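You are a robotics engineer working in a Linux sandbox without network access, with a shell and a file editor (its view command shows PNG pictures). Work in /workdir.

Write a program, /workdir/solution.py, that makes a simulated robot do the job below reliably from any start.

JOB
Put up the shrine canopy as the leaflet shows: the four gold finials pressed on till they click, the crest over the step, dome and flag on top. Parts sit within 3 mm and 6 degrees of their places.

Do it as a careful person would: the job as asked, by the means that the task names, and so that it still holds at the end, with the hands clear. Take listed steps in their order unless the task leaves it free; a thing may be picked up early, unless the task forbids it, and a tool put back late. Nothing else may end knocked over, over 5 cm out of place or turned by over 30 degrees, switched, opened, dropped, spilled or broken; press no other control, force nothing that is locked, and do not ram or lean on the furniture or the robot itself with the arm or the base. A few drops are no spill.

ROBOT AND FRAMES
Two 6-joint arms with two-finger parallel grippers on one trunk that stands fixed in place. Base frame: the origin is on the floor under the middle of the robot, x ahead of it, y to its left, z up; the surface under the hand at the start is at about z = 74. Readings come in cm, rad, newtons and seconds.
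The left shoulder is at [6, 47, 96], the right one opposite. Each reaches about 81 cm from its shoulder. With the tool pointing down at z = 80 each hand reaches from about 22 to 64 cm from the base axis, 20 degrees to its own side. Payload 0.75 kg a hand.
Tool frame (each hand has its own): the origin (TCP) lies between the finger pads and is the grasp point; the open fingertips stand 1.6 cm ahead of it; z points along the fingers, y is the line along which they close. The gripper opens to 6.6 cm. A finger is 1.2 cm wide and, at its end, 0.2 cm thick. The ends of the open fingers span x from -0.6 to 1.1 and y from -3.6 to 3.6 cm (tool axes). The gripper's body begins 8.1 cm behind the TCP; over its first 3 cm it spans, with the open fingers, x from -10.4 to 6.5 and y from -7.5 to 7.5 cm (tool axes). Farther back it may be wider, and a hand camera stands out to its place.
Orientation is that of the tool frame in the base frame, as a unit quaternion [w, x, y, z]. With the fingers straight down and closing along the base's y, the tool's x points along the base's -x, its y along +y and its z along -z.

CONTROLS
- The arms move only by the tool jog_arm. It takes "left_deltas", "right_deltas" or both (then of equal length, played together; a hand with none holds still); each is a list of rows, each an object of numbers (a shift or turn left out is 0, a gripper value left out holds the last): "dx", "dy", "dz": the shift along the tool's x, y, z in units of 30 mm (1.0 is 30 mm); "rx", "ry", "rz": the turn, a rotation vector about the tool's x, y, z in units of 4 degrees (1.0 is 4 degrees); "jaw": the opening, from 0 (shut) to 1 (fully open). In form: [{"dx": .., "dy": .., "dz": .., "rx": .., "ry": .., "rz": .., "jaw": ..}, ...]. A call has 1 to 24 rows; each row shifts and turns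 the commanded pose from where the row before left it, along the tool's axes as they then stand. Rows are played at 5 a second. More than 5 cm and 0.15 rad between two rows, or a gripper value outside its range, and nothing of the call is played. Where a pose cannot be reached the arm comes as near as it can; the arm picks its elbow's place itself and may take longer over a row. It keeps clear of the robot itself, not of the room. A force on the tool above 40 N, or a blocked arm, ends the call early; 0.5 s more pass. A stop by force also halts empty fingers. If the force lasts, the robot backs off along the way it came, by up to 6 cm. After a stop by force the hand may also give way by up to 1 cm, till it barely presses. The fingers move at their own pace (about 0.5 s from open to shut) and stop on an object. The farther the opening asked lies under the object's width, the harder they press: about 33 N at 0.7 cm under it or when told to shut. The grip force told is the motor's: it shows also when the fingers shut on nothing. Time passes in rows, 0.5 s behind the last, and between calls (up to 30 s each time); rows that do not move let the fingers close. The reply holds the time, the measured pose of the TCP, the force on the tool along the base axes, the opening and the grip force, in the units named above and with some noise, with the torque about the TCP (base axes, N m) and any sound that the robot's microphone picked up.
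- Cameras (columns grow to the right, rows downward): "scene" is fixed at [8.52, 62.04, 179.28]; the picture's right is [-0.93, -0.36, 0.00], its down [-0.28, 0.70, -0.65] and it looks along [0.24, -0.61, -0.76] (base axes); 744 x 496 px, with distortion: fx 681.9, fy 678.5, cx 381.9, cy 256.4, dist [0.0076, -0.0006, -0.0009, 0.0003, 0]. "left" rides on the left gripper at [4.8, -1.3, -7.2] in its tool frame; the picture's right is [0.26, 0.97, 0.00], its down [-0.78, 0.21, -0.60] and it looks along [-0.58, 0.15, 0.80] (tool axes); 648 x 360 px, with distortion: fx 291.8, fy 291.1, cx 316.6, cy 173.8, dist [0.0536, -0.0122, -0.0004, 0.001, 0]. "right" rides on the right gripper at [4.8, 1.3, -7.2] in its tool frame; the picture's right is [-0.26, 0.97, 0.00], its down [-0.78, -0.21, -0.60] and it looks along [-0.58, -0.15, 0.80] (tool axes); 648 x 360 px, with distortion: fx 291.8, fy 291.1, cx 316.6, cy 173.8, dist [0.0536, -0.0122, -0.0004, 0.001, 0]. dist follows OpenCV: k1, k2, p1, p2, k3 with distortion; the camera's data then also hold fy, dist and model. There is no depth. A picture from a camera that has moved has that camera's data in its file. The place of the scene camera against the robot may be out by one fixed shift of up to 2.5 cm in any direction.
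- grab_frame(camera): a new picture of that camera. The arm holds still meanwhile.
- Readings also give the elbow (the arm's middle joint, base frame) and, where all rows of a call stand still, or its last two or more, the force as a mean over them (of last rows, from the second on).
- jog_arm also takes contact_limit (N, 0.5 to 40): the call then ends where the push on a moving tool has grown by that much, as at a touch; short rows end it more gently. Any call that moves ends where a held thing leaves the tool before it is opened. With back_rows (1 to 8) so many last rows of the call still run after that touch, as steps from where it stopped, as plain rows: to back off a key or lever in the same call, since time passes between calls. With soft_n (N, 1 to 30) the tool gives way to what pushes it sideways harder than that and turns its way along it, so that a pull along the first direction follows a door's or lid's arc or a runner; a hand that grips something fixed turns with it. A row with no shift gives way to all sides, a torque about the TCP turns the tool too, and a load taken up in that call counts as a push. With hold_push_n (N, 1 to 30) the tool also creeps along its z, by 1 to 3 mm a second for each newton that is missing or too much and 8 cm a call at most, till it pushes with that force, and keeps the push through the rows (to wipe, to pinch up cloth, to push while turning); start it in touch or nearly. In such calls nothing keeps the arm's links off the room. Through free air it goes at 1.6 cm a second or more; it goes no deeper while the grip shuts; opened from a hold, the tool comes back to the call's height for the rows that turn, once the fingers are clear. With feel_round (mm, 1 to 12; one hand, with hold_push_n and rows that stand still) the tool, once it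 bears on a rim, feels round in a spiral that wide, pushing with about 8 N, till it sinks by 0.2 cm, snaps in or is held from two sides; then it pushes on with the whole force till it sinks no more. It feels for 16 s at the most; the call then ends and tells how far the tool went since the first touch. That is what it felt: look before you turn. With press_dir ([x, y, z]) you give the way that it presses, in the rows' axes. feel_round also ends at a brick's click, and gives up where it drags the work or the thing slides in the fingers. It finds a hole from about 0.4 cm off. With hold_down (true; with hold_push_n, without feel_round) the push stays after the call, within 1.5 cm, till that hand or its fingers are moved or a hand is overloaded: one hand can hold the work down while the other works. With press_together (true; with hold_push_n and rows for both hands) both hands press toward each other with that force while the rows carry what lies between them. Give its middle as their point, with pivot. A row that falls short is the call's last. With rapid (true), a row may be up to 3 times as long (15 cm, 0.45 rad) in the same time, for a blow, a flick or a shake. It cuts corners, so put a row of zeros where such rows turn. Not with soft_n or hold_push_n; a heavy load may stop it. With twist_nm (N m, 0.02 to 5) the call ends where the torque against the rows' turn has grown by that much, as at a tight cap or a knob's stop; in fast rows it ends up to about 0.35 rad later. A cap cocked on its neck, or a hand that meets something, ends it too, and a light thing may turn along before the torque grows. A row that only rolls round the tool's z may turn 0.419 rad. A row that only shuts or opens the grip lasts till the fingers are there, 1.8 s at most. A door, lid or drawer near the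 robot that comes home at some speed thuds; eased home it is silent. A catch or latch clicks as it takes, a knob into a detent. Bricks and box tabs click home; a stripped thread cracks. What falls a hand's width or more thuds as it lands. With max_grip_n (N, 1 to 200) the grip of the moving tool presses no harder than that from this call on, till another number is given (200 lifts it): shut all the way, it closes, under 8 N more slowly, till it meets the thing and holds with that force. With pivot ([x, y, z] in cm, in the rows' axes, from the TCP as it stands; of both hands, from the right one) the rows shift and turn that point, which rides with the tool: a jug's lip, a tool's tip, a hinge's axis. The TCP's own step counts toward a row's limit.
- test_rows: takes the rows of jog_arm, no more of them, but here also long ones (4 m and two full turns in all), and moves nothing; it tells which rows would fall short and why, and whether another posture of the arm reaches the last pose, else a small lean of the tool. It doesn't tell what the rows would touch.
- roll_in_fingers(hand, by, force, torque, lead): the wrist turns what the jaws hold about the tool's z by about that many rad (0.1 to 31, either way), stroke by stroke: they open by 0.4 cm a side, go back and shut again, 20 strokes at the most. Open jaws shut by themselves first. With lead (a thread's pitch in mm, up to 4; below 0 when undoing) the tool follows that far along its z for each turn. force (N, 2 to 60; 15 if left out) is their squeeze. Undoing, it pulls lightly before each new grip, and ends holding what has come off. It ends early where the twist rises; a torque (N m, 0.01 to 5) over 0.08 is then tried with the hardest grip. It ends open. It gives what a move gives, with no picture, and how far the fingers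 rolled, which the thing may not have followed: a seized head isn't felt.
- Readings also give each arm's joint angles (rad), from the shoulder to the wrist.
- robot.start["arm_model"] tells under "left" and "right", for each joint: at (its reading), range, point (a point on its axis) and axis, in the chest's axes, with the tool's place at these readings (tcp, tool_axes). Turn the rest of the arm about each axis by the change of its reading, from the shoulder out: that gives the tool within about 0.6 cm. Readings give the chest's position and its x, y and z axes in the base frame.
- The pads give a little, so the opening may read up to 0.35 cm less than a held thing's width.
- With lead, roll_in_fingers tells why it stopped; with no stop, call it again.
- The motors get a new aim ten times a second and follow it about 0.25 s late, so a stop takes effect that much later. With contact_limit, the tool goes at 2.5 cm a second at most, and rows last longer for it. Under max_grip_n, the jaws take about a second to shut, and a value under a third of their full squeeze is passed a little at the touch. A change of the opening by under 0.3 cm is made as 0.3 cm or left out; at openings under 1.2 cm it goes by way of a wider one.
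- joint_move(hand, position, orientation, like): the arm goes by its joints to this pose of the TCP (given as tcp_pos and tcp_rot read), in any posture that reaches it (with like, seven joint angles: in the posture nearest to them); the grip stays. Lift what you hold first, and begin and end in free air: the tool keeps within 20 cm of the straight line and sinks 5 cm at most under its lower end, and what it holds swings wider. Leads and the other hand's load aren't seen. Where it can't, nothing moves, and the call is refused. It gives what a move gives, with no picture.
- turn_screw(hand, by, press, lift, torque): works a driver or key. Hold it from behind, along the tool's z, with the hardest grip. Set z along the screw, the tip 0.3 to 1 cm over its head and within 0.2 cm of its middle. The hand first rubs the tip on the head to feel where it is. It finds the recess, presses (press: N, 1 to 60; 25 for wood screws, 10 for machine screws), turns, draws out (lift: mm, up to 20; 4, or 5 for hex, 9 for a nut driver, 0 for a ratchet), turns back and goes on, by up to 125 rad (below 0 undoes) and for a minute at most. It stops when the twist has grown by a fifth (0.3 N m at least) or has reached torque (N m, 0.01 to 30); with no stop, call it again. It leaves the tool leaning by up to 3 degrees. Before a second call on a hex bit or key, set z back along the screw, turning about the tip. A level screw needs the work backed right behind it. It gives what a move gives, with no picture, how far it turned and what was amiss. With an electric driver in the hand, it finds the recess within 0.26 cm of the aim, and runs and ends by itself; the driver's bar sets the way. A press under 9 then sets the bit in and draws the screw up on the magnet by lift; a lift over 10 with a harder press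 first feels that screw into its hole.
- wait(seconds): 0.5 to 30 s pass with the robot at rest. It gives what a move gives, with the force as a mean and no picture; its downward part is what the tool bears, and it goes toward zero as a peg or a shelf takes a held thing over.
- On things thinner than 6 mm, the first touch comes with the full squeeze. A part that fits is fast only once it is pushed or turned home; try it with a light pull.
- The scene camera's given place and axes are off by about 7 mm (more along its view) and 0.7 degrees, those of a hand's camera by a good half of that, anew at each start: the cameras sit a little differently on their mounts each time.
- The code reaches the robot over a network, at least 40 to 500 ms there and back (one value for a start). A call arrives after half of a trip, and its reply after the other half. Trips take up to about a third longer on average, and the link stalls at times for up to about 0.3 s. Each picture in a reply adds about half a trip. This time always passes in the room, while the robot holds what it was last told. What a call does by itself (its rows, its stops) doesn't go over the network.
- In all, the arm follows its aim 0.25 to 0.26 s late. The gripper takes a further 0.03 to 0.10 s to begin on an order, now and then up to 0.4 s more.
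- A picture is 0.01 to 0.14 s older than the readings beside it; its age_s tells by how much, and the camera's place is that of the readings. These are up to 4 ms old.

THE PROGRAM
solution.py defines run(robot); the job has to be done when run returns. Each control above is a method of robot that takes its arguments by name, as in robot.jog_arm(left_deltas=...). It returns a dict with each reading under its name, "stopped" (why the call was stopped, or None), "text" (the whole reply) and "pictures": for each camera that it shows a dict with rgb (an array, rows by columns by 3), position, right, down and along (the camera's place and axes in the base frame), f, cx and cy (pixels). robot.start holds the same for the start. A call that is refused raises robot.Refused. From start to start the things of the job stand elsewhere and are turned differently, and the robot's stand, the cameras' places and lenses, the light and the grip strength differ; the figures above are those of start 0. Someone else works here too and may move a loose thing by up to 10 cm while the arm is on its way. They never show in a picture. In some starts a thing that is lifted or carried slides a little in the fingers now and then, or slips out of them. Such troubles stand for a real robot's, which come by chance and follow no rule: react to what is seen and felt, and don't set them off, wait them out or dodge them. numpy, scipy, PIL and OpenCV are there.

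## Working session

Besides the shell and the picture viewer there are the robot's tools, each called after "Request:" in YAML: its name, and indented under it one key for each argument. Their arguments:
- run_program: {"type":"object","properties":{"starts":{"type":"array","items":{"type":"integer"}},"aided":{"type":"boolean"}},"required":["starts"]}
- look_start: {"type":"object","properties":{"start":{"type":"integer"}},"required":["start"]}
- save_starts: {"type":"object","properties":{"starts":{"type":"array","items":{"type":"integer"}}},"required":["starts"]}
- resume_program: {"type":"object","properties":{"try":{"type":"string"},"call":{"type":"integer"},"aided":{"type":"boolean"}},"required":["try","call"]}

Start 0 reads:
clock: 0.0
left_tcp_pos: [27.55, 9.05, 106.59]
left_tcp_rot: [-0.003, 0.001, 1.0, 0.005]
left_contact_force: [0.4, -1.2, 0.7]
left_moment: [0.04, -0.01, -0.02]
left_finger_gap: 6.6
left_finger_force: 0.2
left_joint angles: [1.054, 0.283, 0.0, 1.175, 0.0, 1.698, 1.052]
left_elbow: [13.01, 34.81, 123.1]
right_tcp_pos: [44.44, -32.81, 103.72]
right_tcp_rot: [-0.005, -0.001, 1.0, 0.0]
right_contact_force: [1.0, -0.5, 0.2]
right_moment: [-0.05, 0.02, 0.03]
right_finger_gap: 6.6
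right_finger_force: 0.1
right_joint angles: [0.353, 0.178, 0.0, 1.419, 0.003, 1.555, 0.351]
right_elbow: [16.5, -43.11, 124.49]
chest position: [0.01, 0.02, 96.02]
chest axes: [[1.0, 0.0, 0.0], [0.0, 1.0, 0.0], [0.0, 0.0, 1.0]]
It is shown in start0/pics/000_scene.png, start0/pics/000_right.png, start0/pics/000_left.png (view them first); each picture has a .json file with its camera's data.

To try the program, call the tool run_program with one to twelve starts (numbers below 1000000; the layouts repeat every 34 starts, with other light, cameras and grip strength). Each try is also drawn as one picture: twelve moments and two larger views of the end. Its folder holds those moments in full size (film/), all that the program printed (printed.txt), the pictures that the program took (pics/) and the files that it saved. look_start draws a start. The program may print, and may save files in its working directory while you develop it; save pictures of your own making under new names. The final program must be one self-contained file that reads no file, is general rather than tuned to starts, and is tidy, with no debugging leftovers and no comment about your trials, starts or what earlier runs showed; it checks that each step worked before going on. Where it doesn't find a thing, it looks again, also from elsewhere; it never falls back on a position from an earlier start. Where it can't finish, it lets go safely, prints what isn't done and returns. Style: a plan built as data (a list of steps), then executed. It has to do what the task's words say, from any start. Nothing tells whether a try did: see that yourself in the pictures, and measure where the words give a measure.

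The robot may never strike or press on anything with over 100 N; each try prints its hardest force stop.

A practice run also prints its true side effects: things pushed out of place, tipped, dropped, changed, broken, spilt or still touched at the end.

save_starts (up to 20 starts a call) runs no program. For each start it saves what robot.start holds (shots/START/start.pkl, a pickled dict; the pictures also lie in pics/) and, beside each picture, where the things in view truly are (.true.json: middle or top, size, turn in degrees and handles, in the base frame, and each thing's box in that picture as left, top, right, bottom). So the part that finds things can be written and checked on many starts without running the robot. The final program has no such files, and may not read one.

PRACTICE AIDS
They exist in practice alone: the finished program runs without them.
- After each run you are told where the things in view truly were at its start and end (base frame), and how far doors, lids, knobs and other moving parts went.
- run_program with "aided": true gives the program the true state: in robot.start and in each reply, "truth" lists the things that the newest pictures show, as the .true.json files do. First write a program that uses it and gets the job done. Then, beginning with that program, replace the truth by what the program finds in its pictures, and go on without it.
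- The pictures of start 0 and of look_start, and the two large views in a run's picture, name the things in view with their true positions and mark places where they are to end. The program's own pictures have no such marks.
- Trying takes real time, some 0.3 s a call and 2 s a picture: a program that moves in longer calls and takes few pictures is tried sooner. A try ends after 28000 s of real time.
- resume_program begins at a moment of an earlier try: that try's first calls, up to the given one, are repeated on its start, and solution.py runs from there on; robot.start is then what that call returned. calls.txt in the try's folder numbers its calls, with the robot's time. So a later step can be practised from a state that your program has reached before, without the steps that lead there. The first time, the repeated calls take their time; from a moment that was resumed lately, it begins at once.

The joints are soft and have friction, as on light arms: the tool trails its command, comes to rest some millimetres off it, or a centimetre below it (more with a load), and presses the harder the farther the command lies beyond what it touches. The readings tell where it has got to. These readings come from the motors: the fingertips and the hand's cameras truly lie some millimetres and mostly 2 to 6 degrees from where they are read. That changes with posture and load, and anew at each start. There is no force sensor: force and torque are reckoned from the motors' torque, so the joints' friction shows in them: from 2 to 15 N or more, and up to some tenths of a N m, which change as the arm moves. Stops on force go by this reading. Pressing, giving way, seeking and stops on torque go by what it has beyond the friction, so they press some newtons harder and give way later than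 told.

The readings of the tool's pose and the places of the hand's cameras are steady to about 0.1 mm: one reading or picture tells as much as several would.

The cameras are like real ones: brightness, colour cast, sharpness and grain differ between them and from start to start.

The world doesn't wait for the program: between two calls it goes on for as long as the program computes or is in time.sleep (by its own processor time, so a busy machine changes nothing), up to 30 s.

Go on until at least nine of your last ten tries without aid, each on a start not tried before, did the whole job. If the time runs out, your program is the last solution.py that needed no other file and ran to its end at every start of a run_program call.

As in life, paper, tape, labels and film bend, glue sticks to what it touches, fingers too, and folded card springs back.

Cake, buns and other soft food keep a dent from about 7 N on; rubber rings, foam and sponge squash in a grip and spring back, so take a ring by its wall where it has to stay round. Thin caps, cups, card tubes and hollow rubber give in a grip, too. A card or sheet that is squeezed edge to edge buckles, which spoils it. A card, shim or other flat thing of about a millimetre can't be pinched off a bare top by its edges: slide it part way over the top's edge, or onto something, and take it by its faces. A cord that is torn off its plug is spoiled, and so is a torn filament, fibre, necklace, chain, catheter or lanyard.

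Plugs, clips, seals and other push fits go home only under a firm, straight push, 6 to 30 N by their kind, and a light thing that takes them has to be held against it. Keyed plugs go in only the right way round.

```bash
cd /workdir; ls -laR . | head -50; for f in start0/pics/*.json; do echo $f; cat $f; echo; done; nproc; free -g; python3 -c "import numpy, scipy, cv2, PIL; print(numpy.__version__, scipy.__version__, cv2.__version__, PIL.__version__)"; pip list 2>/dev/null
```

```text
.:
total 16
drwxr-xr-x  4 agent agent 4096 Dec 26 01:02 .
drwxr-xr-x 22 root  root  4096 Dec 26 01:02 ..
drwxr-xr-x  2 agent agent 4096 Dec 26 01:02 pics
drwxr-xr-x  3 agent agent 4096 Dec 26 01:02 start0

./pics:
total 8
drwxr-xr-x 2 agent agent 4096 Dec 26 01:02 .
drwxr-xr-x 4 agent agent 4096 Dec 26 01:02 ..

./start0:
total 12
drwxr-xr-x 3 agent agent 4096 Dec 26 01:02 .
drwxr-xr-x 4 agent agent 4096 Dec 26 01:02 ..
drwxr-xr-x 2 agent agent 4096 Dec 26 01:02 pics

./start0/pics:
total 1164
drwxr-xr-x 2 agent agent   4096 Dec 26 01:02 .
drwxr-xr-x 3 agent agent   4096 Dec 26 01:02 ..
-rw-r--r-- 1 agent agent    272 Jan  1  1970 000_left.json
-rw-r--r-- 1 agent agent 278720 Jan  1  1970 000_left.png
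-rw-r--r-- 1 agent agent    277 Jan  1  1970 000_right.json
-rw-r--r-- 1 agent agent 329632 Jan  1  1970 000_right.png
-rw-r--r-- 1 agent agent    274 Jan  1  1970 000_scene.json
-rw-r--r-- 1 agent agent 554975 Jan  1  1970 000_scene.png
start0/pics/000_left.json
{"position": [22.78, 7.79, 113.82], "right": [-0.2554, 0.9668, 0.014], "down": [0.7802, 0.1975, 0.5935], "along": [0.5709, 0.1626, -0.8047], "f": 291.8, "cx": 316.6, "cy": 173.8, "fy": 291.1, "dist": [0.0536, -0.0122, -0.0004, 0.001, 0], "model": "radial", "age_s": 0.047}
start0/pics/000_right.json
{"position": [39.78, -31.42, 111.01], "right": [0.2542, 0.9671, -0.0012], "down": [0.7829, -0.2051, 0.5873], "along": [0.5678, -0.1502, -0.8094], "f": 291.8, "cx": 316.6, "cy": 173.8, "fy": 291.1, "dist": [0.0536, -0.0122, -0.0004, 0.001, 0], "model": "radial", "age_s": 0.045}
start0/pics/000_scene.json
{"position": [8.52, 62.04, 179.28], "right": [-0.9312, -0.3646, 0.0], "down": [-0.2756, 0.7038, -0.6548], "along": [0.2387, -0.6098, -0.7558], "f": 681.9, "cx": 381.9, "cy": 256.4, "fy": 678.5, "dist": [0.0076, -0.0006, -0.0009, 0.0003, 0], "model": "radial", "age_s": 0.03}
2
               total        used        free      shared  buff/cache   available
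Mem:               3           0           3           0           0           3
Swap:              0           0           0
2.3.5 1.16.1 4.12.0 12.3.0
```

View /workdir/start0/pics/000_scene.png

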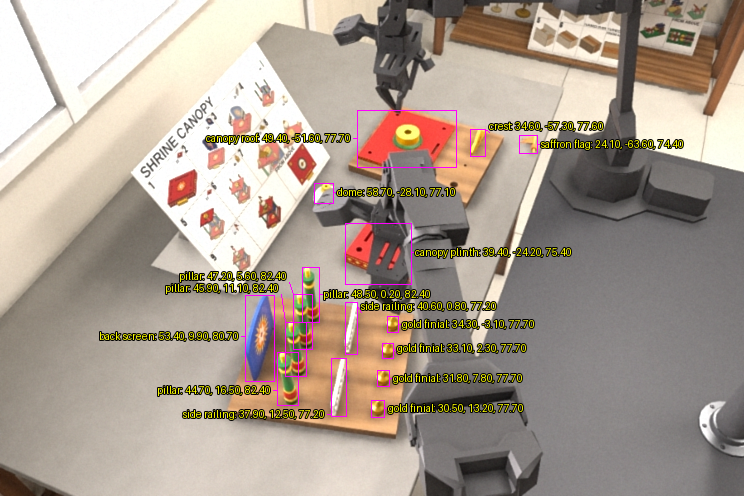

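View /workdir/start0/pics/000_right.png

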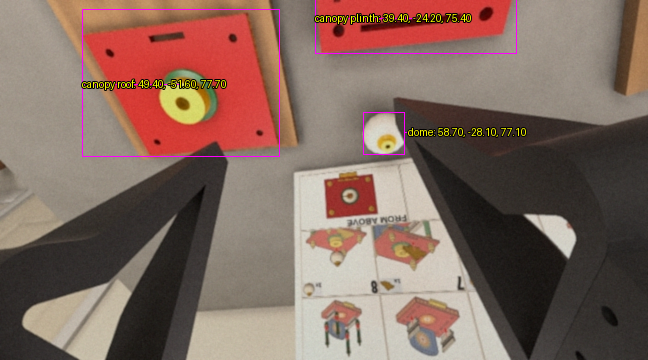

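View /workdir/start0/pics/000_left.png

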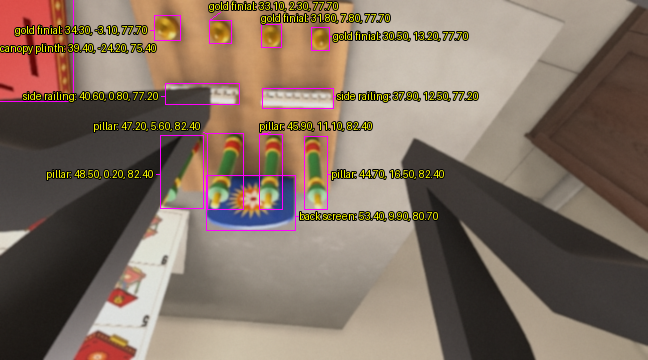

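Request:
save_starts:
  starts: [0,1,2,3,4,5,6,7,8,9,10,11,12,13,14,15,16,17,18,19]

```text
shots/0: start.pkl, pics/000_scene.true.json, pics/000_right.true.json, pics/000_left.true.json
shots/1: start.pkl, pics/000_scene.true.json, pics/000_right.true.json, pics/000_left.true.json
shots/2: start.pkl, pics/000_scene.true.json, pics/000_right.true.json, pics/000_left.true.json
shots/3: start.pkl, pics/000_scene.true.json, pics/000_right.true.json, pics/000_left.true.json
shots/4: start.pkl, pics/000_scene.true.json, pics/000_right.true.json, pics/000_left.true.json
shots/5: start.pkl, pics/000_scene.true.json, pics/000_right.true.json, pics/000_left.true.json
shots/6: start.pkl, pics/000_scene.true.json, pics/000_right.true.json, pics/000_left.true.json
shots/7: start.pkl, pics/000_scene.true.json, pics/000_right.true.json, pics/000_left.true.json
shots/8: start.pkl, pics/000_scene.true.json, pics/000_right.true.json, pics/000_left.true.json
shots/9: start.pkl, pics/000_scene.true.json, pics/000_right.true.json, pics/000_left.true.json
shots/10: start.pkl, pics/000_scene.true.json, pics/000_right.true.json, pics/000_left.true.json
shots/11: start.pkl, pics/000_scene.true.json, pics/000_right.true.json, pics/000_left.true.json
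shots/12: start.pkl, pics/000_scene.true.json, pics/000_right.true.json, pics/000_left.true.json
shots/13: start.pkl, pics/000_scene.true.json, pics/000_right.true.json, pics/000_left.true.json
shots/14: start.pkl, pics/000_scene.true.json, pics/000_right.true.json, pics/000_left.true.json
shots/15: start.pkl, pics/000_scene.true.json, pics/000_right.true.json, pics/000_left.true.json
shots/16: start.pkl, pics/000_scene.true.json, pics/000_right.true.json, pics/000_left.true.json
shots/17: start.pkl, pics/000_scene.true.json, pics/000_right.true.json, pics/000_left.true.json
shots/18: start.pkl, pics/000_scene.true.json, pics/000_right.true.json, pics/000_left.true.json
shots/19: start.pkl, pics/000_scene.true.json, pics/000_right.true.json, pics/000_left.true.json
```

Request:
look_start:
  start: 1

```text
clock: 0.0
left_tcp_pos: [34.68, 23.41, 106.2]
left_tcp_rot: [-0.004, 0.001, 1.0, 0.003]
left_contact_force: [-0.4, -0.2, -0.2]
left_moment: [-0.01, 0.01, 0.0]
left_finger_gap: 6.59
left_finger_force: 0.1
left_joint angles: [0.688, 0.047, 0.0, 1.508, 0.002, 1.597, 0.686]
left_elbow: [11.71, 42.32, 125.68]
right_tcp_pos: [28.18, -6.7, 104.1]
right_tcp_rot: [-0.002, 0.0, 1.0, -0.004]
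right_contact_force: [0.6, -0.5, -0.2]
right_moment: [0.05, -0.01, 0.01]
right_finger_gap: 6.59
right_finger_force: 0.1
right_joint angles: [1.068, 0.365, 0.0, 1.133, 0.0, 1.655, 1.066]
right_elbow: [13.78, -32.7, 121.91]
chest position: [-0.01, 0.01, 96.02]
chest axes: [[1.0, 0.0, 0.0], [0.0, 1.0, 0.0], [0.0, 0.0, 1.0]]
pictures: runs/002_start1/pics/000_scene.png, runs/002_start1/pics/000_right.png, runs/002_start1/pics/000_left.png
```

```bash
cd /workdir; ls -R shots/0; cat shots/0/pics/000_scene.true.json; echo; python3 -c "
import pickle
d=pickle.load(open('shots/0/start.pkl','rb'))
for k,v in d.items():
    if k=='pictures':
        for c,p in v.items():
            print(c,{kk:(vv.shape if hasattr(vv,'shape') and kk=='rgb' else vv) for kk,vv in p.items()})
    else: print(k,repr(v))
"
```

```text
shots/0:
pics
start.pkl

shots/0/pics:
000_left.json
000_left.png
000_left.true.json
000_right.json
000_right.png
000_right.true.json
000_scene.json
000_scene.png
000_scene.true.json
{"time_s": 0.0, "things": [{"name": "canopy plinth", "centre": [39.4, -24.2, 75.4], "size": [19.0, 17.8, 2.8], "yaw": -95.0, "tilt": 0, "foot_top_z": [74.0, 76.8], "box": [345, 223, 411, 284]}, {"name": "pillar", "centre": [44.7, 16.5, 82.4], "size": [2.2, 2.2, 15.6], "yaw": -77.0, "tilt": 0, "foot_top_z": [74.6, 90.2], "box": [277, 352, 298, 405]}, {"name": "pillar", "centre": [45.9, 11.1, 82.4], "size": [2.2, 2.2, 15.6], "yaw": -77.0, "tilt": 0, "foot_top_z": [74.6, 90.2], "box": [285, 322, 306, 376]}, {"name": "pillar", "centre": [47.2, 5.6, 82.4], "size": [2.2, 2.2, 15.6], "yaw": -77.0, "tilt": 0, "foot_top_z": [74.6, 90.2], "box": [293, 294, 312, 349]}, {"name": "pillar", "centre": [48.5, 0.2, 82.4], "size": [2.2, 2.2, 15.6], "yaw": -77.0, "tilt": 0, "foot_top_z": [74.6, 90.2], "box":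 [302, 267, 319, 322]}, {"name": "back screen", "centre": [53.4, 9.9, 80.7], "size": [12.0, 0.6, 12.2], "yaw": -77.0, "tilt": 0, "foot_top_z": [74.6, 86.8], "box": [245, 295, 274, 381]}, {"name": "side railing", "centre": [37.9, 12.5, 77.2], "size": [8.8, 0.6, 5.2], "yaw": -77.0, "tilt": 0, "foot_top_z": [74.6, 79.8], "box": [331, 358, 346, 416]}, {"name": "side railing", "centre": [40.6, 0.8, 77.2], "size": [8.8, 0.6, 5.2], "yaw": -77.0, "tilt": 0, "foot_top_z": [74.6, 79.8], "box": [345, 302, 357, 354]}, {"name": "canopy roof", "centre": [49.4, -51.6, 77.7], "size": [19.0, 16.0, 3.4], "yaw": -94.0, "tilt": 0, "foot_top_z": [76.0, 79.4], "box": [357, 110, 456, 167]}, {"name": "dome", "centre": [58.7, -28.1, 77.1], "size": [5.5, 5.5, 6.2], "yaw": -80.0, "tilt": 0, "foot_top_z": [74.0, 80.2], "box": [314, 183, 333, 203]}, {"name": "saffron flag", "centre": [24.1, -63.6, 74.4], "size": [4.0, 1.3, 6.9], "yaw": 11.0, "tilt": 96, "foot_top_z": [73.2, 75.6], "box": [519, 135, 537, 153]}, {"name": "crest", "centre": [34.6, -57.3, 77.6], "size": [8.4, 0.6, 5.2], "yaw": -94.0, "tilt": 0, "foot_top_z": [75.0, 80.2], "box": [470, 129, 485, 156]}, {"name": "gold finial", "centre": [30.5, 13.2, 77.7], "size": [2.1, 2.1, 3.4], "yaw": -77.0, "tilt": 0, "foot_top_z": [76.0, 79.4], "box": [371, 400, 384, 417]}, {"name": "gold finial", "centre": [31.8, 7.8, 77.7], "size": [2.1, 2.1, 3.4], "yaw": -77.0, "tilt": 0, "foot_top_z": [76.0, 79.4], "box": [377, 370, 389, 386]}, {"name": "gold finial", "centre": [33.1, 2.3, 77.7], "size": [2.1, 2.1, 3.4], "yaw": -77.0, "tilt": 0, "foot_top_z": [76.0, 79.4], "box": [382, 343, 393, 358]}, {"name": "gold finial", "centre": [34.3, -3.1, 77.7], "size": [2.1, 2.1, 3.4], "yaw": -77.0, "tilt": 0, "foot_top_z": [76.0, 79.4], "box": [387, 316, 398, 332]}]}
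stopped None
text 'clock: 0.0\nleft_tcp_pos: [27.55, 9.05, 106.59]\nleft_tcp_rot: [-0.003, 0.001, 1.0, 0.005]\nleft_contact_force: [0.4, -1.2, 0.7]\nleft_moment: [0.04, -0.01, -0.02]\nleft_finger_gap: 6.6\nleft_finger_force: 0.2\nleft_joint angles: [1.054, 0.283, 0.0, 1.175, 0.0, 1.698, 1.052]\nleft_elbow: [13.01, 34.81, 123.1]\nright_tcp_pos: [44.44, -32.81, 103.72]\nright_tcp_rot: [-0.005, -0.001, 1.0, 0.0]\nright_contact_force: [1.0, -0.5, 0.2]\nright_moment: [-0.05, 0.02, 0.03]\nright_finger_gap: 6.6\nright_finger_force: 0.1\nright_joint angles: [0.353, 0.178, 0.0, 1.419, 0.003, 1.555, 0.351]\nright_elbow: [16.5, -43.11, 124.49]\nchest position: [0.01, 0.02, 96.02]\nchest axes: [[1.0, 0.0, 0.0], [0.0, 1.0, 0.0], [0.0, 0.0, 1.0]]'
clock 0.0
left_tcp_pos [27.55, 9.05, 106.59]
left_tcp_rot [-0.003, 0.001, 1.0, 0.005]
left_contact_force [0.4, -1.2, 0.7]
left_moment [0.04, -0.01, -0.02]
left_finger_gap 6.6
left_finger_force 0.2
left_joint angles [1.054, 0.283, 0.0, 1.175, 0.0, 1.698, 1.052]
left_elbow [13.01, 34.81, 123.1]
right_tcp_pos [44.44, -32.81, 103.72]
right_tcp_rot [-0.005, -0.001, 1.0, 0.0]
right_contact_force [1.0, -0.5, 0.2]
right_moment [-0.05, 0.02, 0.03]
right_finger_gap 6.6
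right_finger_force 0.1
right_joint angles [0.353, 0.178, 0.0, 1.419, 0.003, 1.555, 0.351]
right_elbow [16.5, -43.11, 124.49]
chest position [0.01, 0.02, 96.02]
chest axes [[1.0, 0.0, 0.0], [0.0, 1.0, 0.0], [0.0, 0.0, 1.0]]
scene {'position': array([  8.52,  62.04, 179.28]), 'right': array([-0.9312, -0.3646,  0.    ]), 'down': array([-0.2756,  0.7038, -0.6548]), 'along': array([ 0.2387, -0.6098, -0.7558]), 'f': 681.9, 'cx': 381.9, 'cy': 256.4, 'fy': 678.5, 'dist': array([ 0.0076, -0.0006, -0.0009,  0.0003,  0.    ]), 'model': 'radial', 'age_s': 0.03, 'rgb': (496, 744, 3)}
right {'position': array([ 39.78, -31.42, 111.01]), 'right': array([ 0.2542,  0.9671, -0.0012]), 'down': array([ 0.7829, -0.2051,  0.5873]), 'along': array([ 0.5678, -0.1502, -0.8094]), 'f': 291.8, 'cx': 316.6, 'cy': 173.8, 'fy': 291.1, 'dist': array([ 0.0536, -0.0122, -0.0004,  0.001 ,  0.    ]), 'model': 'radial', 'age_s': 0.045, 'rgb': (360, 648, 3)}
left {'position': array([ 22.78,   7.79, 113.82]), 'right': array([-0.2554,  0.9668,  0.014 ]), 'down': array([0.7802, 0.1975, 0.5935]), 'along': array([ 0.5709,  0.1626, -0.8047]), 'f': 291.8, 'cx': 316.6, 'cy': 173.8, 'fy': 291.1, 'dist': array([ 0.0536, -0.0122, -0.0004,  0.001 ,  0.    ]), 'model': 'radial', 'age_s': 0.047, 'rgb': (360, 648, 3)}
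arm_model {'left': {'at': [1.05453, 0.28257, 0.0, 1.17408, -0.00017, 1.69768, 1.05208], 'range': [[-3.05433, 3.05433], [-1.81514, 1.22173], [0.0, 0.0], [0.03491, 3.10669], [-3.05433, 3.05433], [-1.8326, 2.19911], [-3.05433, 3.05433]], 'point': [[6.0, 47.0, -4.8], [6.0, 47.0, 0.0], [6.0, 47.0, 0.0], [12.95, 34.75, 27.15], [22.76, 17.47, 29.42], [27.67, 8.83, 30.56], [27.6, 8.95, 20.09]], 'axis': [[0.0, 0.0, -1.0], [0.8697, 0.4936, 0.0], [0.0, 0.0, 0.0], [0.8697, 0.4936, 0.0], [-0.4904, 0.864, -0.1138], [0.8697, 0.4936, 0.0001], [0.0062, -0.0112, 0.9999]], 'slides': [False, False, False, False, False, False, False], 'tcp': [27.55, 9.05, 10.59], 'tool_axes': [[-1.0, 0.0017, 0.0054], [0.0018, 0.9999, 0.0112], [-0.0054, 0.0112, -0.9999]]}, 'right': {'at': [0.35186, 0.17855, 0.0, 1.41825, 0.00401, 1.55439, 0.34994], 'range': [[-3.05433, 3.05433], [-1.81514, 1.22173], [0.0, 0.0], [0.03491, 3.10669], [-3.05433, 3.05433], [-1.8326, 2.19911], [-3.05433, 3.05433]], 'point': [[6.0, -47.0, -4.81], [6.0, -47.0, 0.0], [6.0, -47.0, 0.0], [16.5, -43.14, 28.47], [35.27, -36.25, 27.94], [44.66, -32.81, 27.68], [44.55, -32.8, 17.21]], 'axis': [[0.0, 0.0, 1.0], [-0.3447, 0.9387, 0.0], [0.0, 0.0, 0.0], [-0.3447, 0.9387, 0.0], [0.9384, 0.3445, -0.026], [-0.3446, 0.9388, 0.0041], [-0.0104, 0.0005, -0.9999]], 'slides': [False, False, False, False, False, False, False], 'tcp': [44.45, -32.8, 7.71], 'tool_axes': [[-1.0, -0.001, 0.0096], [-0.001, 1.0, 0.0005], [-0.0096, 0.0005, -1.0]]}}
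```

View /workdir/runs/002_start1/pics/000_scene.png

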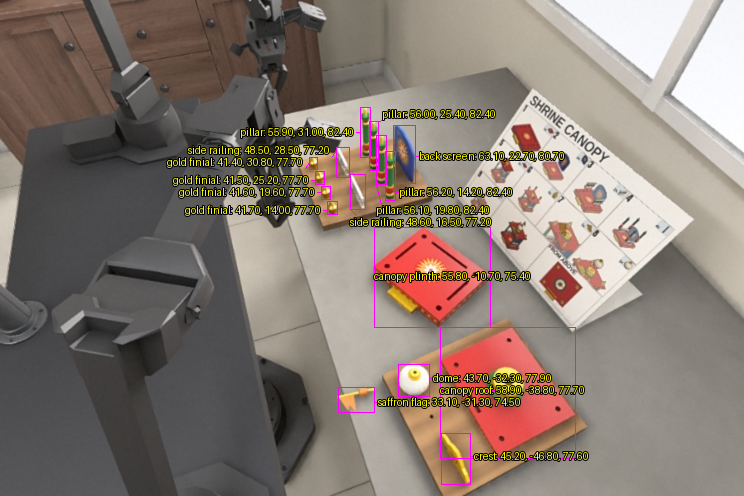

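```bash
cd /workdir; mkdir -p tmp; cat > tmp/mont.py <<'E'
import pickle,sys,numpy as np,cv2
from PIL import Image
def load(s): return pickle.load(open(f'shots/{s}/start.pkl','rb'))
for k in range(5):
    ims=[]
    for s in range(4*k,4*k+4):
        im=load(s)['pictures']['scene']['rgb'].copy()
        cv2.putText(im,str(s),(10,30),0,1,(255,0,255),2)
        ims.append(im)
    print([i.shape for i in ims])
    Image.fromarray(np.vstack([np.hstack(ims[:2]),np.hstack(ims[2:])])).save(f'tmp/m{k}.png')
E
python3 tmp/mont.py
python3 - <<'E'
import json,glob
for s in range(20):
    th={}
    t=json.load(open(f'/workdir/shots/{s}/pics/000_scene.true.json'))['things']
    print(s,len(t))
    for x in t:
        if x['name'] in('canopy plinth','canopy roof','dome','saffron flag','crest','back screen'):
            print('   ',x['name'],x['centre'],x['size'],x['yaw'],x['tilt'],x['foot_top_z'])
E
```

```text
[(496, 744, 3), (496, 744, 3), (496, 744, 3), (496, 744, 3)]
[(496, 744, 3), (496, 744, 3), (496, 744, 3), (496, 744, 3)]
[(496, 744, 3), (496, 744, 3), (496, 744, 3), (496, 744, 3)]
[(496, 744, 3), (496, 744, 3), (496, 744, 3), (496, 744, 3)]
[(496, 744, 3), (496, 744, 3), (496, 744, 3), (496, 744, 3)]
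0 16
    canopy plinth [39.4, -24.2, 75.4] [19.0, 17.8, 2.8] -95.0 0 [74.0, 76.8]
    back screen [53.4, 9.9, 80.7] [12.0, 0.6, 12.2] -77.0 0 [74.6, 86.8]
    canopy roof [49.4, -51.6, 77.7] [19.0, 16.0, 3.4] -94.0 0 [76.0, 79.4]
    dome [58.7, -28.1, 77.1] [5.5, 5.5, 6.2] -80.0 0 [74.0, 80.2]
    saffron flag [24.1, -63.6, 74.4] [4.0, 1.3, 6.9] 11.0 96 [73.2, 75.6]
    crest [34.6, -57.3, 77.6] [8.4, 0.6, 5.2] -94.0 0 [75.0, 80.2]
1 16
    canopy plinth [55.8, -10.7, 75.4] [19.0, 17.8, 2.8] -65.0 0 [74.0, 76.8]
    back screen [63.1, 22.7, 80.7] [12.0, 0.6, 12.2] -89.0 0 [74.6, 86.8]
    canopy roof [58.9, -38.8, 77.7] [19.0, 16.0, 3.4] -84.0 0 [76.0, 79.4]
    dome [43.7, -32.3, 77.9] [5.5, 5.5, 6.2] -84.0 0 [74.8, 81.0]
    saffron flag [33.1, -31.3, 74.5] [4.0, 1.3, 6.9] -99.0 98 [73.2, 75.7]
    crest [45.2, -46.8, 77.6] [8.4, 0.6, 5.2] -84.0 0 [75.0, 80.2]
2 16
    canopy plinth [50.5, -2.8, 75.4] [19.0, 17.8, 2.8] -93.0 0 [74.0, 76.8]
    back screen [63.4, 25.8, 80.7] [12.0, 0.6, 12.2] -93.0 0 [74.6, 86.8]
    canopy roof [58.4, -33.2, 77.7] [19.0, 16.0, 3.4] -98.0 0 [76.0, 79.4]
    dome [31.9, -24.7, 76.5] [5.5, 5.5, 6.2] -171.0 123 [71.6, 81.4]
    saffron flag [34.3, -11.2, 74.4] [4.0, 1.3, 6.9] -55.0 96 [73.2, 75.6]
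    crest [43.1, -37.6, 77.6] [8.4, 0.6, 5.2] -98.0 0 [75.0, 80.2]
3 16
    canopy plinth [56.3, -21.6, 75.4] [19.0, 17.8, 2.8] -80.0 0 [74.0, 76.8]
    back screen [63.2, 9.8, 80.7] [12.0, 0.6, 12.2] -87.0 0 [74.6, 86.8]
    canopy roof [57.6, -49.0, 77.7] [19.0, 16.0, 3.4] -90.0 0 [76.0, 79.4]
    dome [35.0, -44.7, 77.1] [5.5, 5.5, 6.2] -135.0 0 [74.0, 80.2]
    saffron flag [39.7, -12.7, 74.4] [4.0, 1.3, 6.9] 99.0 96 [73.2, 75.6]
    crest [43.1, -55.7, 77.6] [8.4, 0.6, 5.2] -90.0 0 [75.0, 80.2]
4 16
    canopy plinth [55.7, -0.9, 75.4] [19.0, 17.8, 2.8] -102.0 0 [74.0, 76.8]
    back screen [62.8, 29.6, 80.7] [12.0, 0.6, 12.2] -77.0 0 [74.6, 86.8]
    canopy roof [55.9, -33.6, 77.7] [19.0, 16.0, 3.4] -95.0 0 [76.0, 79.4]
    dome [38.8, -7.0, 77.1] [5.5, 5.5, 6.2] -20.0 0 [74.0, 80.2]
    saffron flag [71.5, -16.0, 74.4] [4.0, 1.3, 6.9] 82.0 96 [73.2, 75.6]
    crest [41.0, -39.0, 77.6] [8.4, 0.6, 5.2] -95.0 0 [75.0, 80.2]
5 16
    canopy plinth [46.1, -14.8, 75.4] [19.0, 17.8, 2.8] -76.0 0 [74.0, 76.8]
    back screen [54.8, 15.6, 80.7] [12.0, 0.6, 12.2] -88.0 0 [74.6, 86.8]
    canopy roof [49.2, -43.6, 77.7] [19.0, 16.0, 3.4] -84.0 0 [76.0, 79.4]
    dome [28.8, -15.7, 77.1] [5.5, 5.5, 6.2] 20.0 0 [74.0, 80.2]
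    saffron flag [28.2, -49.0, 74.4] [4.0, 1.3, 6.9] 50.0 96 [73.2, 75.6]
    crest [35.5, -51.8, 77.6] [8.4, 0.6, 5.2] -84.0 0 [75.0, 80.2]
6 16
    canopy plinth [51.2, 2.8, 75.4] [19.0, 17.8, 2.8] -90.0 0 [74.0, 76.8]
    back screen [58.1, 29.9, 80.7] [12.0, 0.6, 12.2] -92.0 0 [74.6, 86.8]
    canopy roof [53.1, -26.5, 77.7] [19.0, 16.0, 3.4] -90.0 0 [76.0, 79.4]
    dome [41.2, -6.3, 76.5] [5.5, 5.5, 6.2] -100.0 122 [71.6, 81.4]
    saffron flag [32.3, 12.2, 74.4] [4.0, 1.3, 6.9] 55.0 96 [73.2, 75.6]
    crest [38.7, -33.3, 77.6] [8.4, 0.6, 5.2] -90.0 0 [75.0, 80.2]
7 16
    canopy plinth [54.5, -20.3, 75.4] [19.0, 17.8, 2.8] -91.0 0 [74.0, 76.8]
    back screen [63.8, 4.6, 80.7] [12.0, 0.6, 12.2] -89.0 0 [74.6, 86.8]
    canopy roof [57.7, -53.0, 77.7] [19.0, 16.0, 3.4] -85.0 0 [76.0, 79.4]
    dome [39.8, -24.3, 77.1] [5.5, 5.5, 6.2] 150.0 0 [74.0, 80.2]
    saffron flag [36.8, -61.8, 74.4] [4.0, 1.3, 6.9] -40.0 96 [73.2, 75.6]
    crest [43.8, -60.9, 77.6] [8.4, 0.6, 5.2] -85.0 0 [75.0, 80.2]
8 16
    canopy plinth [56.0, -8.6, 75.4] [19.0, 17.8, 2.8] -88.0 0 [74.0, 76.8]
    back screen [62.7, 17.7, 80.7] [12.0, 0.6, 12.2] -96.0 0 [74.6, 86.8]
    canopy roof [55.8, -37.9, 77.7] [19.0, 16.0, 3.4] -93.0 0 [76.0, 79.4]
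    dome [35.7, -7.8, 77.1] [5.5, 5.5, 6.2] -102.0 0 [74.0, 80.2]
    saffron flag [39.6, -19.6, 74.4] [4.0, 1.3, 6.9] 109.0 96 [73.2, 75.6]
    crest [41.1, -43.9, 77.6] [8.4, 0.6, 5.2] -93.0 0 [75.0, 80.2]
9 16
    canopy plinth [48.9, -11.8, 75.4] [19.0, 17.8, 2.8] -99.0 0 [74.0, 76.8]
    back screen [59.6, 20.6, 80.7] [12.0, 0.6, 12.2] -87.0 0 [74.6, 86.8]
    canopy roof [53.9, -39.1, 77.7] [19.0, 16.0, 3.4] -97.0 0 [76.0, 79.4]
    dome [32.1, -17.4, 77.1] [5.5, 5.5, 6.2] -125.0 0 [74.0, 80.2]
    saffron flag [34.6, -4.1, 74.4] [4.0, 1.3, 6.9] 10.0 96 [73.2, 75.6]
    crest [38.6, -43.8, 77.6] [8.4, 0.6, 5.2] -97.0 0 [75.0, 80.2]
10 16
    canopy plinth [57.5, 1.5, 75.4] [19.0, 17.8, 2.8] -102.0 0 [74.0, 76.8]
    back screen [68.5, 32.3, 80.7] [12.0, 0.6, 12.2] -87.0 0 [74.6, 86.8]
    canopy roof [62.0, -26.5, 77.7] [19.0, 16.0, 3.4] -90.0 0 [76.0, 79.4]
    dome [43.1, -49.2, 77.1] [5.5, 5.5, 6.2] -109.0 0 [74.0, 80.2]
    saffron flag [42.6, 0.5, 74.4] [4.0, 1.3, 6.9] -22.0 96 [73.2, 75.6]
    crest [47.5, -33.1, 77.6] [8.4, 0.6, 5.2] -90.0 0 [75.0, 80.2]
11 16
    canopy plinth [49.7, -5.8, 75.4] [19.0, 17.8, 2.8] -68.0 0 [74.0, 76.8]
    back screen [59.1, 23.9, 80.7] [12.0, 0.6, 12.2] -100.0 0 [74.6, 86.8]
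    canopy roof [53.7, -33.1, 77.7] [19.0, 16.0, 3.4] -94.0 0 [76.0, 79.4]
    dome [32.3, -11.1, 77.1] [5.5, 5.5, 6.2] 174.0 0 [74.0, 80.2]
    saffron flag [28.0, -24.7, 74.4] [4.0, 1.3, 6.9] 92.0 96 [73.2, 75.6]
    crest [38.7, -38.7, 77.6] [8.4, 0.6, 5.2] -94.0 0 [75.0, 80.2]
12 16
    canopy plinth [57.5, -18.3, 75.4] [19.0, 17.8, 2.8] -103.0 0 [74.0, 76.8]
    back screen [67.8, 7.9, 80.7] [12.0, 0.6, 12.2] -99.0 0 [74.6, 86.8]
    canopy roof [63.4, -47.1, 77.7] [19.0, 16.0, 3.4] -88.0 0 [76.0, 79.4]
    dome [40.4, -25.4, 77.1] [5.5, 5.5, 6.2] 162.0 0 [74.0, 80.2]
    saffron flag [38.6, -52.7, 74.4] [4.0, 1.3, 6.9] 32.0 96 [73.2, 75.6]
    crest [49.1, -54.1, 77.6] [8.4, 0.6, 5.2] -88.0 0 [75.0, 80.2]
13 16
    canopy plinth [51.1, -11.3, 75.4] [19.0, 17.8, 2.8] -91.0 0 [74.0, 76.8]
    back screen [59.0, 13.1, 80.7] [12.0, 0.6, 12.2] -101.0 0 [74.6, 86.8]
    canopy roof [53.2, -43.5, 77.7] [19.0, 16.0, 3.4] -98.0 0 [76.0, 79.4]
    dome [39.8, -33.6, 77.9] [5.5, 5.5, 6.2] -98.0 0 [74.8, 81.0]
    saffron flag [33.9, -14.2, 74.4] [4.0, 1.3, 6.9] -155.0 96 [73.2, 75.6]
    crest [37.9, -48.1, 77.6] [8.4, 0.6, 5.2] -98.0 0 [75.0, 80.2]
14 16
    canopy plinth [50.7, -20.5, 75.4] [19.0, 17.8, 2.8] -89.0 0 [74.0, 76.8]
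    back screen [59.2, 14.2, 80.7] [12.0, 0.6, 12.2] -81.0 0 [74.6, 86.8]
    canopy roof [53.7, -49.9, 77.7] [19.0, 16.0, 3.4] -99.0 0 [76.0, 79.4]
    dome [33.0, -23.2, 77.1] [5.5, 5.5, 6.2] -84.0 0 [74.0, 80.2]
    saffron flag [27.4, -62.3, 74.5] [4.0, 1.3, 6.9] -88.0 101 [73.1, 75.8]
    crest [38.4, -54.1, 77.6] [8.4, 0.6, 5.2] -99.0 0 [75.0, 80.2]
15 16
    canopy plinth [54.8, -5.0, 75.4] [19.0, 17.8, 2.8] -87.0 0 [74.0, 76.8]
    back screen [63.2, 23.9, 80.7] [12.0, 0.6, 12.2] -82.0 0 [74.6, 86.8]
    canopy roof [58.7, -37.9, 77.7] [19.0, 16.0, 3.4] -95.0 0 [76.0, 79.4]
    dome [57.8, -19.6, 77.1] [5.5, 5.5, 6.2] -180.0 0 [74.0, 80.2]
    saffron flag [38.7, -18.0, 74.4] [4.0, 1.3, 6.9] 163.0 96 [73.2, 75.6]
    crest [43.6, -43.2, 77.6] [8.4, 0.6, 5.2] -95.0 0 [75.0, 80.2]
16 16
    canopy plinth [50.0, -3.1, 75.4] [19.0, 17.8, 2.8] -88.0 0 [74.0, 76.8]
    back screen [58.8, 26.2, 80.7] [12.0, 0.6, 12.2] -90.0 0 [74.6, 86.8]
    canopy roof [49.7, -31.5, 77.7] [19.0, 16.0, 3.4] -80.0 0 [76.0, 79.4]
    dome [32.5, -5.9, 77.1] [5.5, 5.5, 6.2] -28.0 0 [74.0, 80.2]
    saffron flag [31.6, -17.3, 74.4] [4.0, 1.3, 6.9] -41.0 96 [73.2, 75.6]
    crest [36.5, -40.4, 77.6] [8.4, 0.6, 5.2] -80.0 0 [75.0, 80.2]
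17 16
    canopy plinth [45.2, -19.8, 75.4] [19.0, 17.8, 2.8] -102.0 0 [74.0, 76.8]
    back screen [54.0, 5.5, 80.7] [12.0, 0.6, 12.2] -95.0 0 [74.6, 86.8]
    canopy roof [47.0, -51.5, 77.7] [19.0, 16.0, 3.4] -90.0 0 [76.0, 79.4]
    dome [28.6, -17.0, 77.1] [5.5, 5.5, 6.2] -17.0 0 [74.0, 80.2]
    saffron flag [31.1, -71.8, 74.4] [4.0, 1.3, 6.9] 155.0 96 [73.2, 75.6]
    crest [32.5, -58.1, 77.6] [8.4, 0.6, 5.2] -90.0 0 [75.0, 80.2]
18 16
    canopy plinth [43.3, 2.9, 75.4] [19.0, 17.8, 2.8] -87.0 0 [74.0, 76.8]
    back screen [53.4, 32.9, 80.7] [12.0, 0.6, 12.2] -87.0 0 [74.6, 86.8]
    canopy roof [50.1, -27.0, 77.7] [19.0, 16.0, 3.4] -87.0 0 [76.0, 79.4]
    dome [33.7, -11.9, 77.1] [5.5, 5.5, 6.2] -87.0 0 [74.0, 80.2]
    saffron flag [56.1, -9.7, 74.4] [4.0, 1.3, 6.9] 81.0 96 [73.2, 75.6]
    crest [35.9, -34.3, 77.6] [8.4, 0.6, 5.2] -87.0 0 [75.0, 80.2]
19 16
    canopy plinth [44.4, -11.8, 75.4] [19.0, 17.8, 2.8] -98.0 0 [74.0, 76.8]
    back screen [54.1, 15.9, 80.7] [12.0, 0.6, 12.2] -93.0 0 [74.6, 86.8]
    canopy roof [44.7, -45.1, 77.7] [19.0, 16.0, 3.4] -93.0 0 [76.0, 79.4]
    dome [28.8, -23.7, 77.1] [5.5, 5.5, 6.2] 27.0 0 [74.0, 80.2]
    saffron flag [51.9, -28.2, 74.4] [4.0, 1.3, 6.9] -98.0 96 [73.2, 75.6]
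    crest [29.8, -50.9, 77.6] [8.4, 0.6, 5.2] -93.0 0 [75.0, 80.2]
```

Request:
save_starts:
  starts: [20,21,22,23,24,25,26,27,28,29,30,31,32,33]

```text
shots/20: start.pkl, pics/000_scene.true.json, pics/000_right.true.json, pics/000_left.true.json
shots/21: start.pkl, pics/000_scene.true.json, pics/000_right.true.json, pics/000_left.true.json
shots/22: start.pkl, pics/000_scene.true.json, pics/000_right.true.json, pics/000_left.true.json
shots/23: start.pkl, pics/000_scene.true.json, pics/000_right.true.json, pics/000_left.true.json
shots/24: start.pkl, pics/000_scene.true.json, pics/000_right.true.json, pics/000_left.true.json
shots/25: start.pkl, pics/000_scene.true.json, pics/000_right.true.json, pics/000_left.true.json
shots/26: start.pkl, pics/000_scene.true.json, pics/000_right.true.json, pics/000_left.true.json
shots/27: start.pkl, pics/000_scene.true.json, pics/000_right.true.json, pics/000_left.true.json
shots/28: start.pkl, pics/000_scene.true.json, pics/000_right.true.json, pics/000_left.true.json
shots/29: start.pkl, pics/000_scene.true.json, pics/000_right.true.json, pics/000_left.true.json
shots/30: start.pkl, pics/000_scene.true.json, pics/000_right.true.json, pics/000_left.true.json
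shots/31: start.pkl, pics/000_scene.true.json, pics/000_right.true.json, pics/000_left.true.json
shots/32: start.pkl, pics/000_scene.true.json, pics/000_right.true.json, pics/000_left.true.json
shots/33: start.pkl, pics/000_scene.true.json, pics/000_right.true.json, pics/000_left.true.json
```

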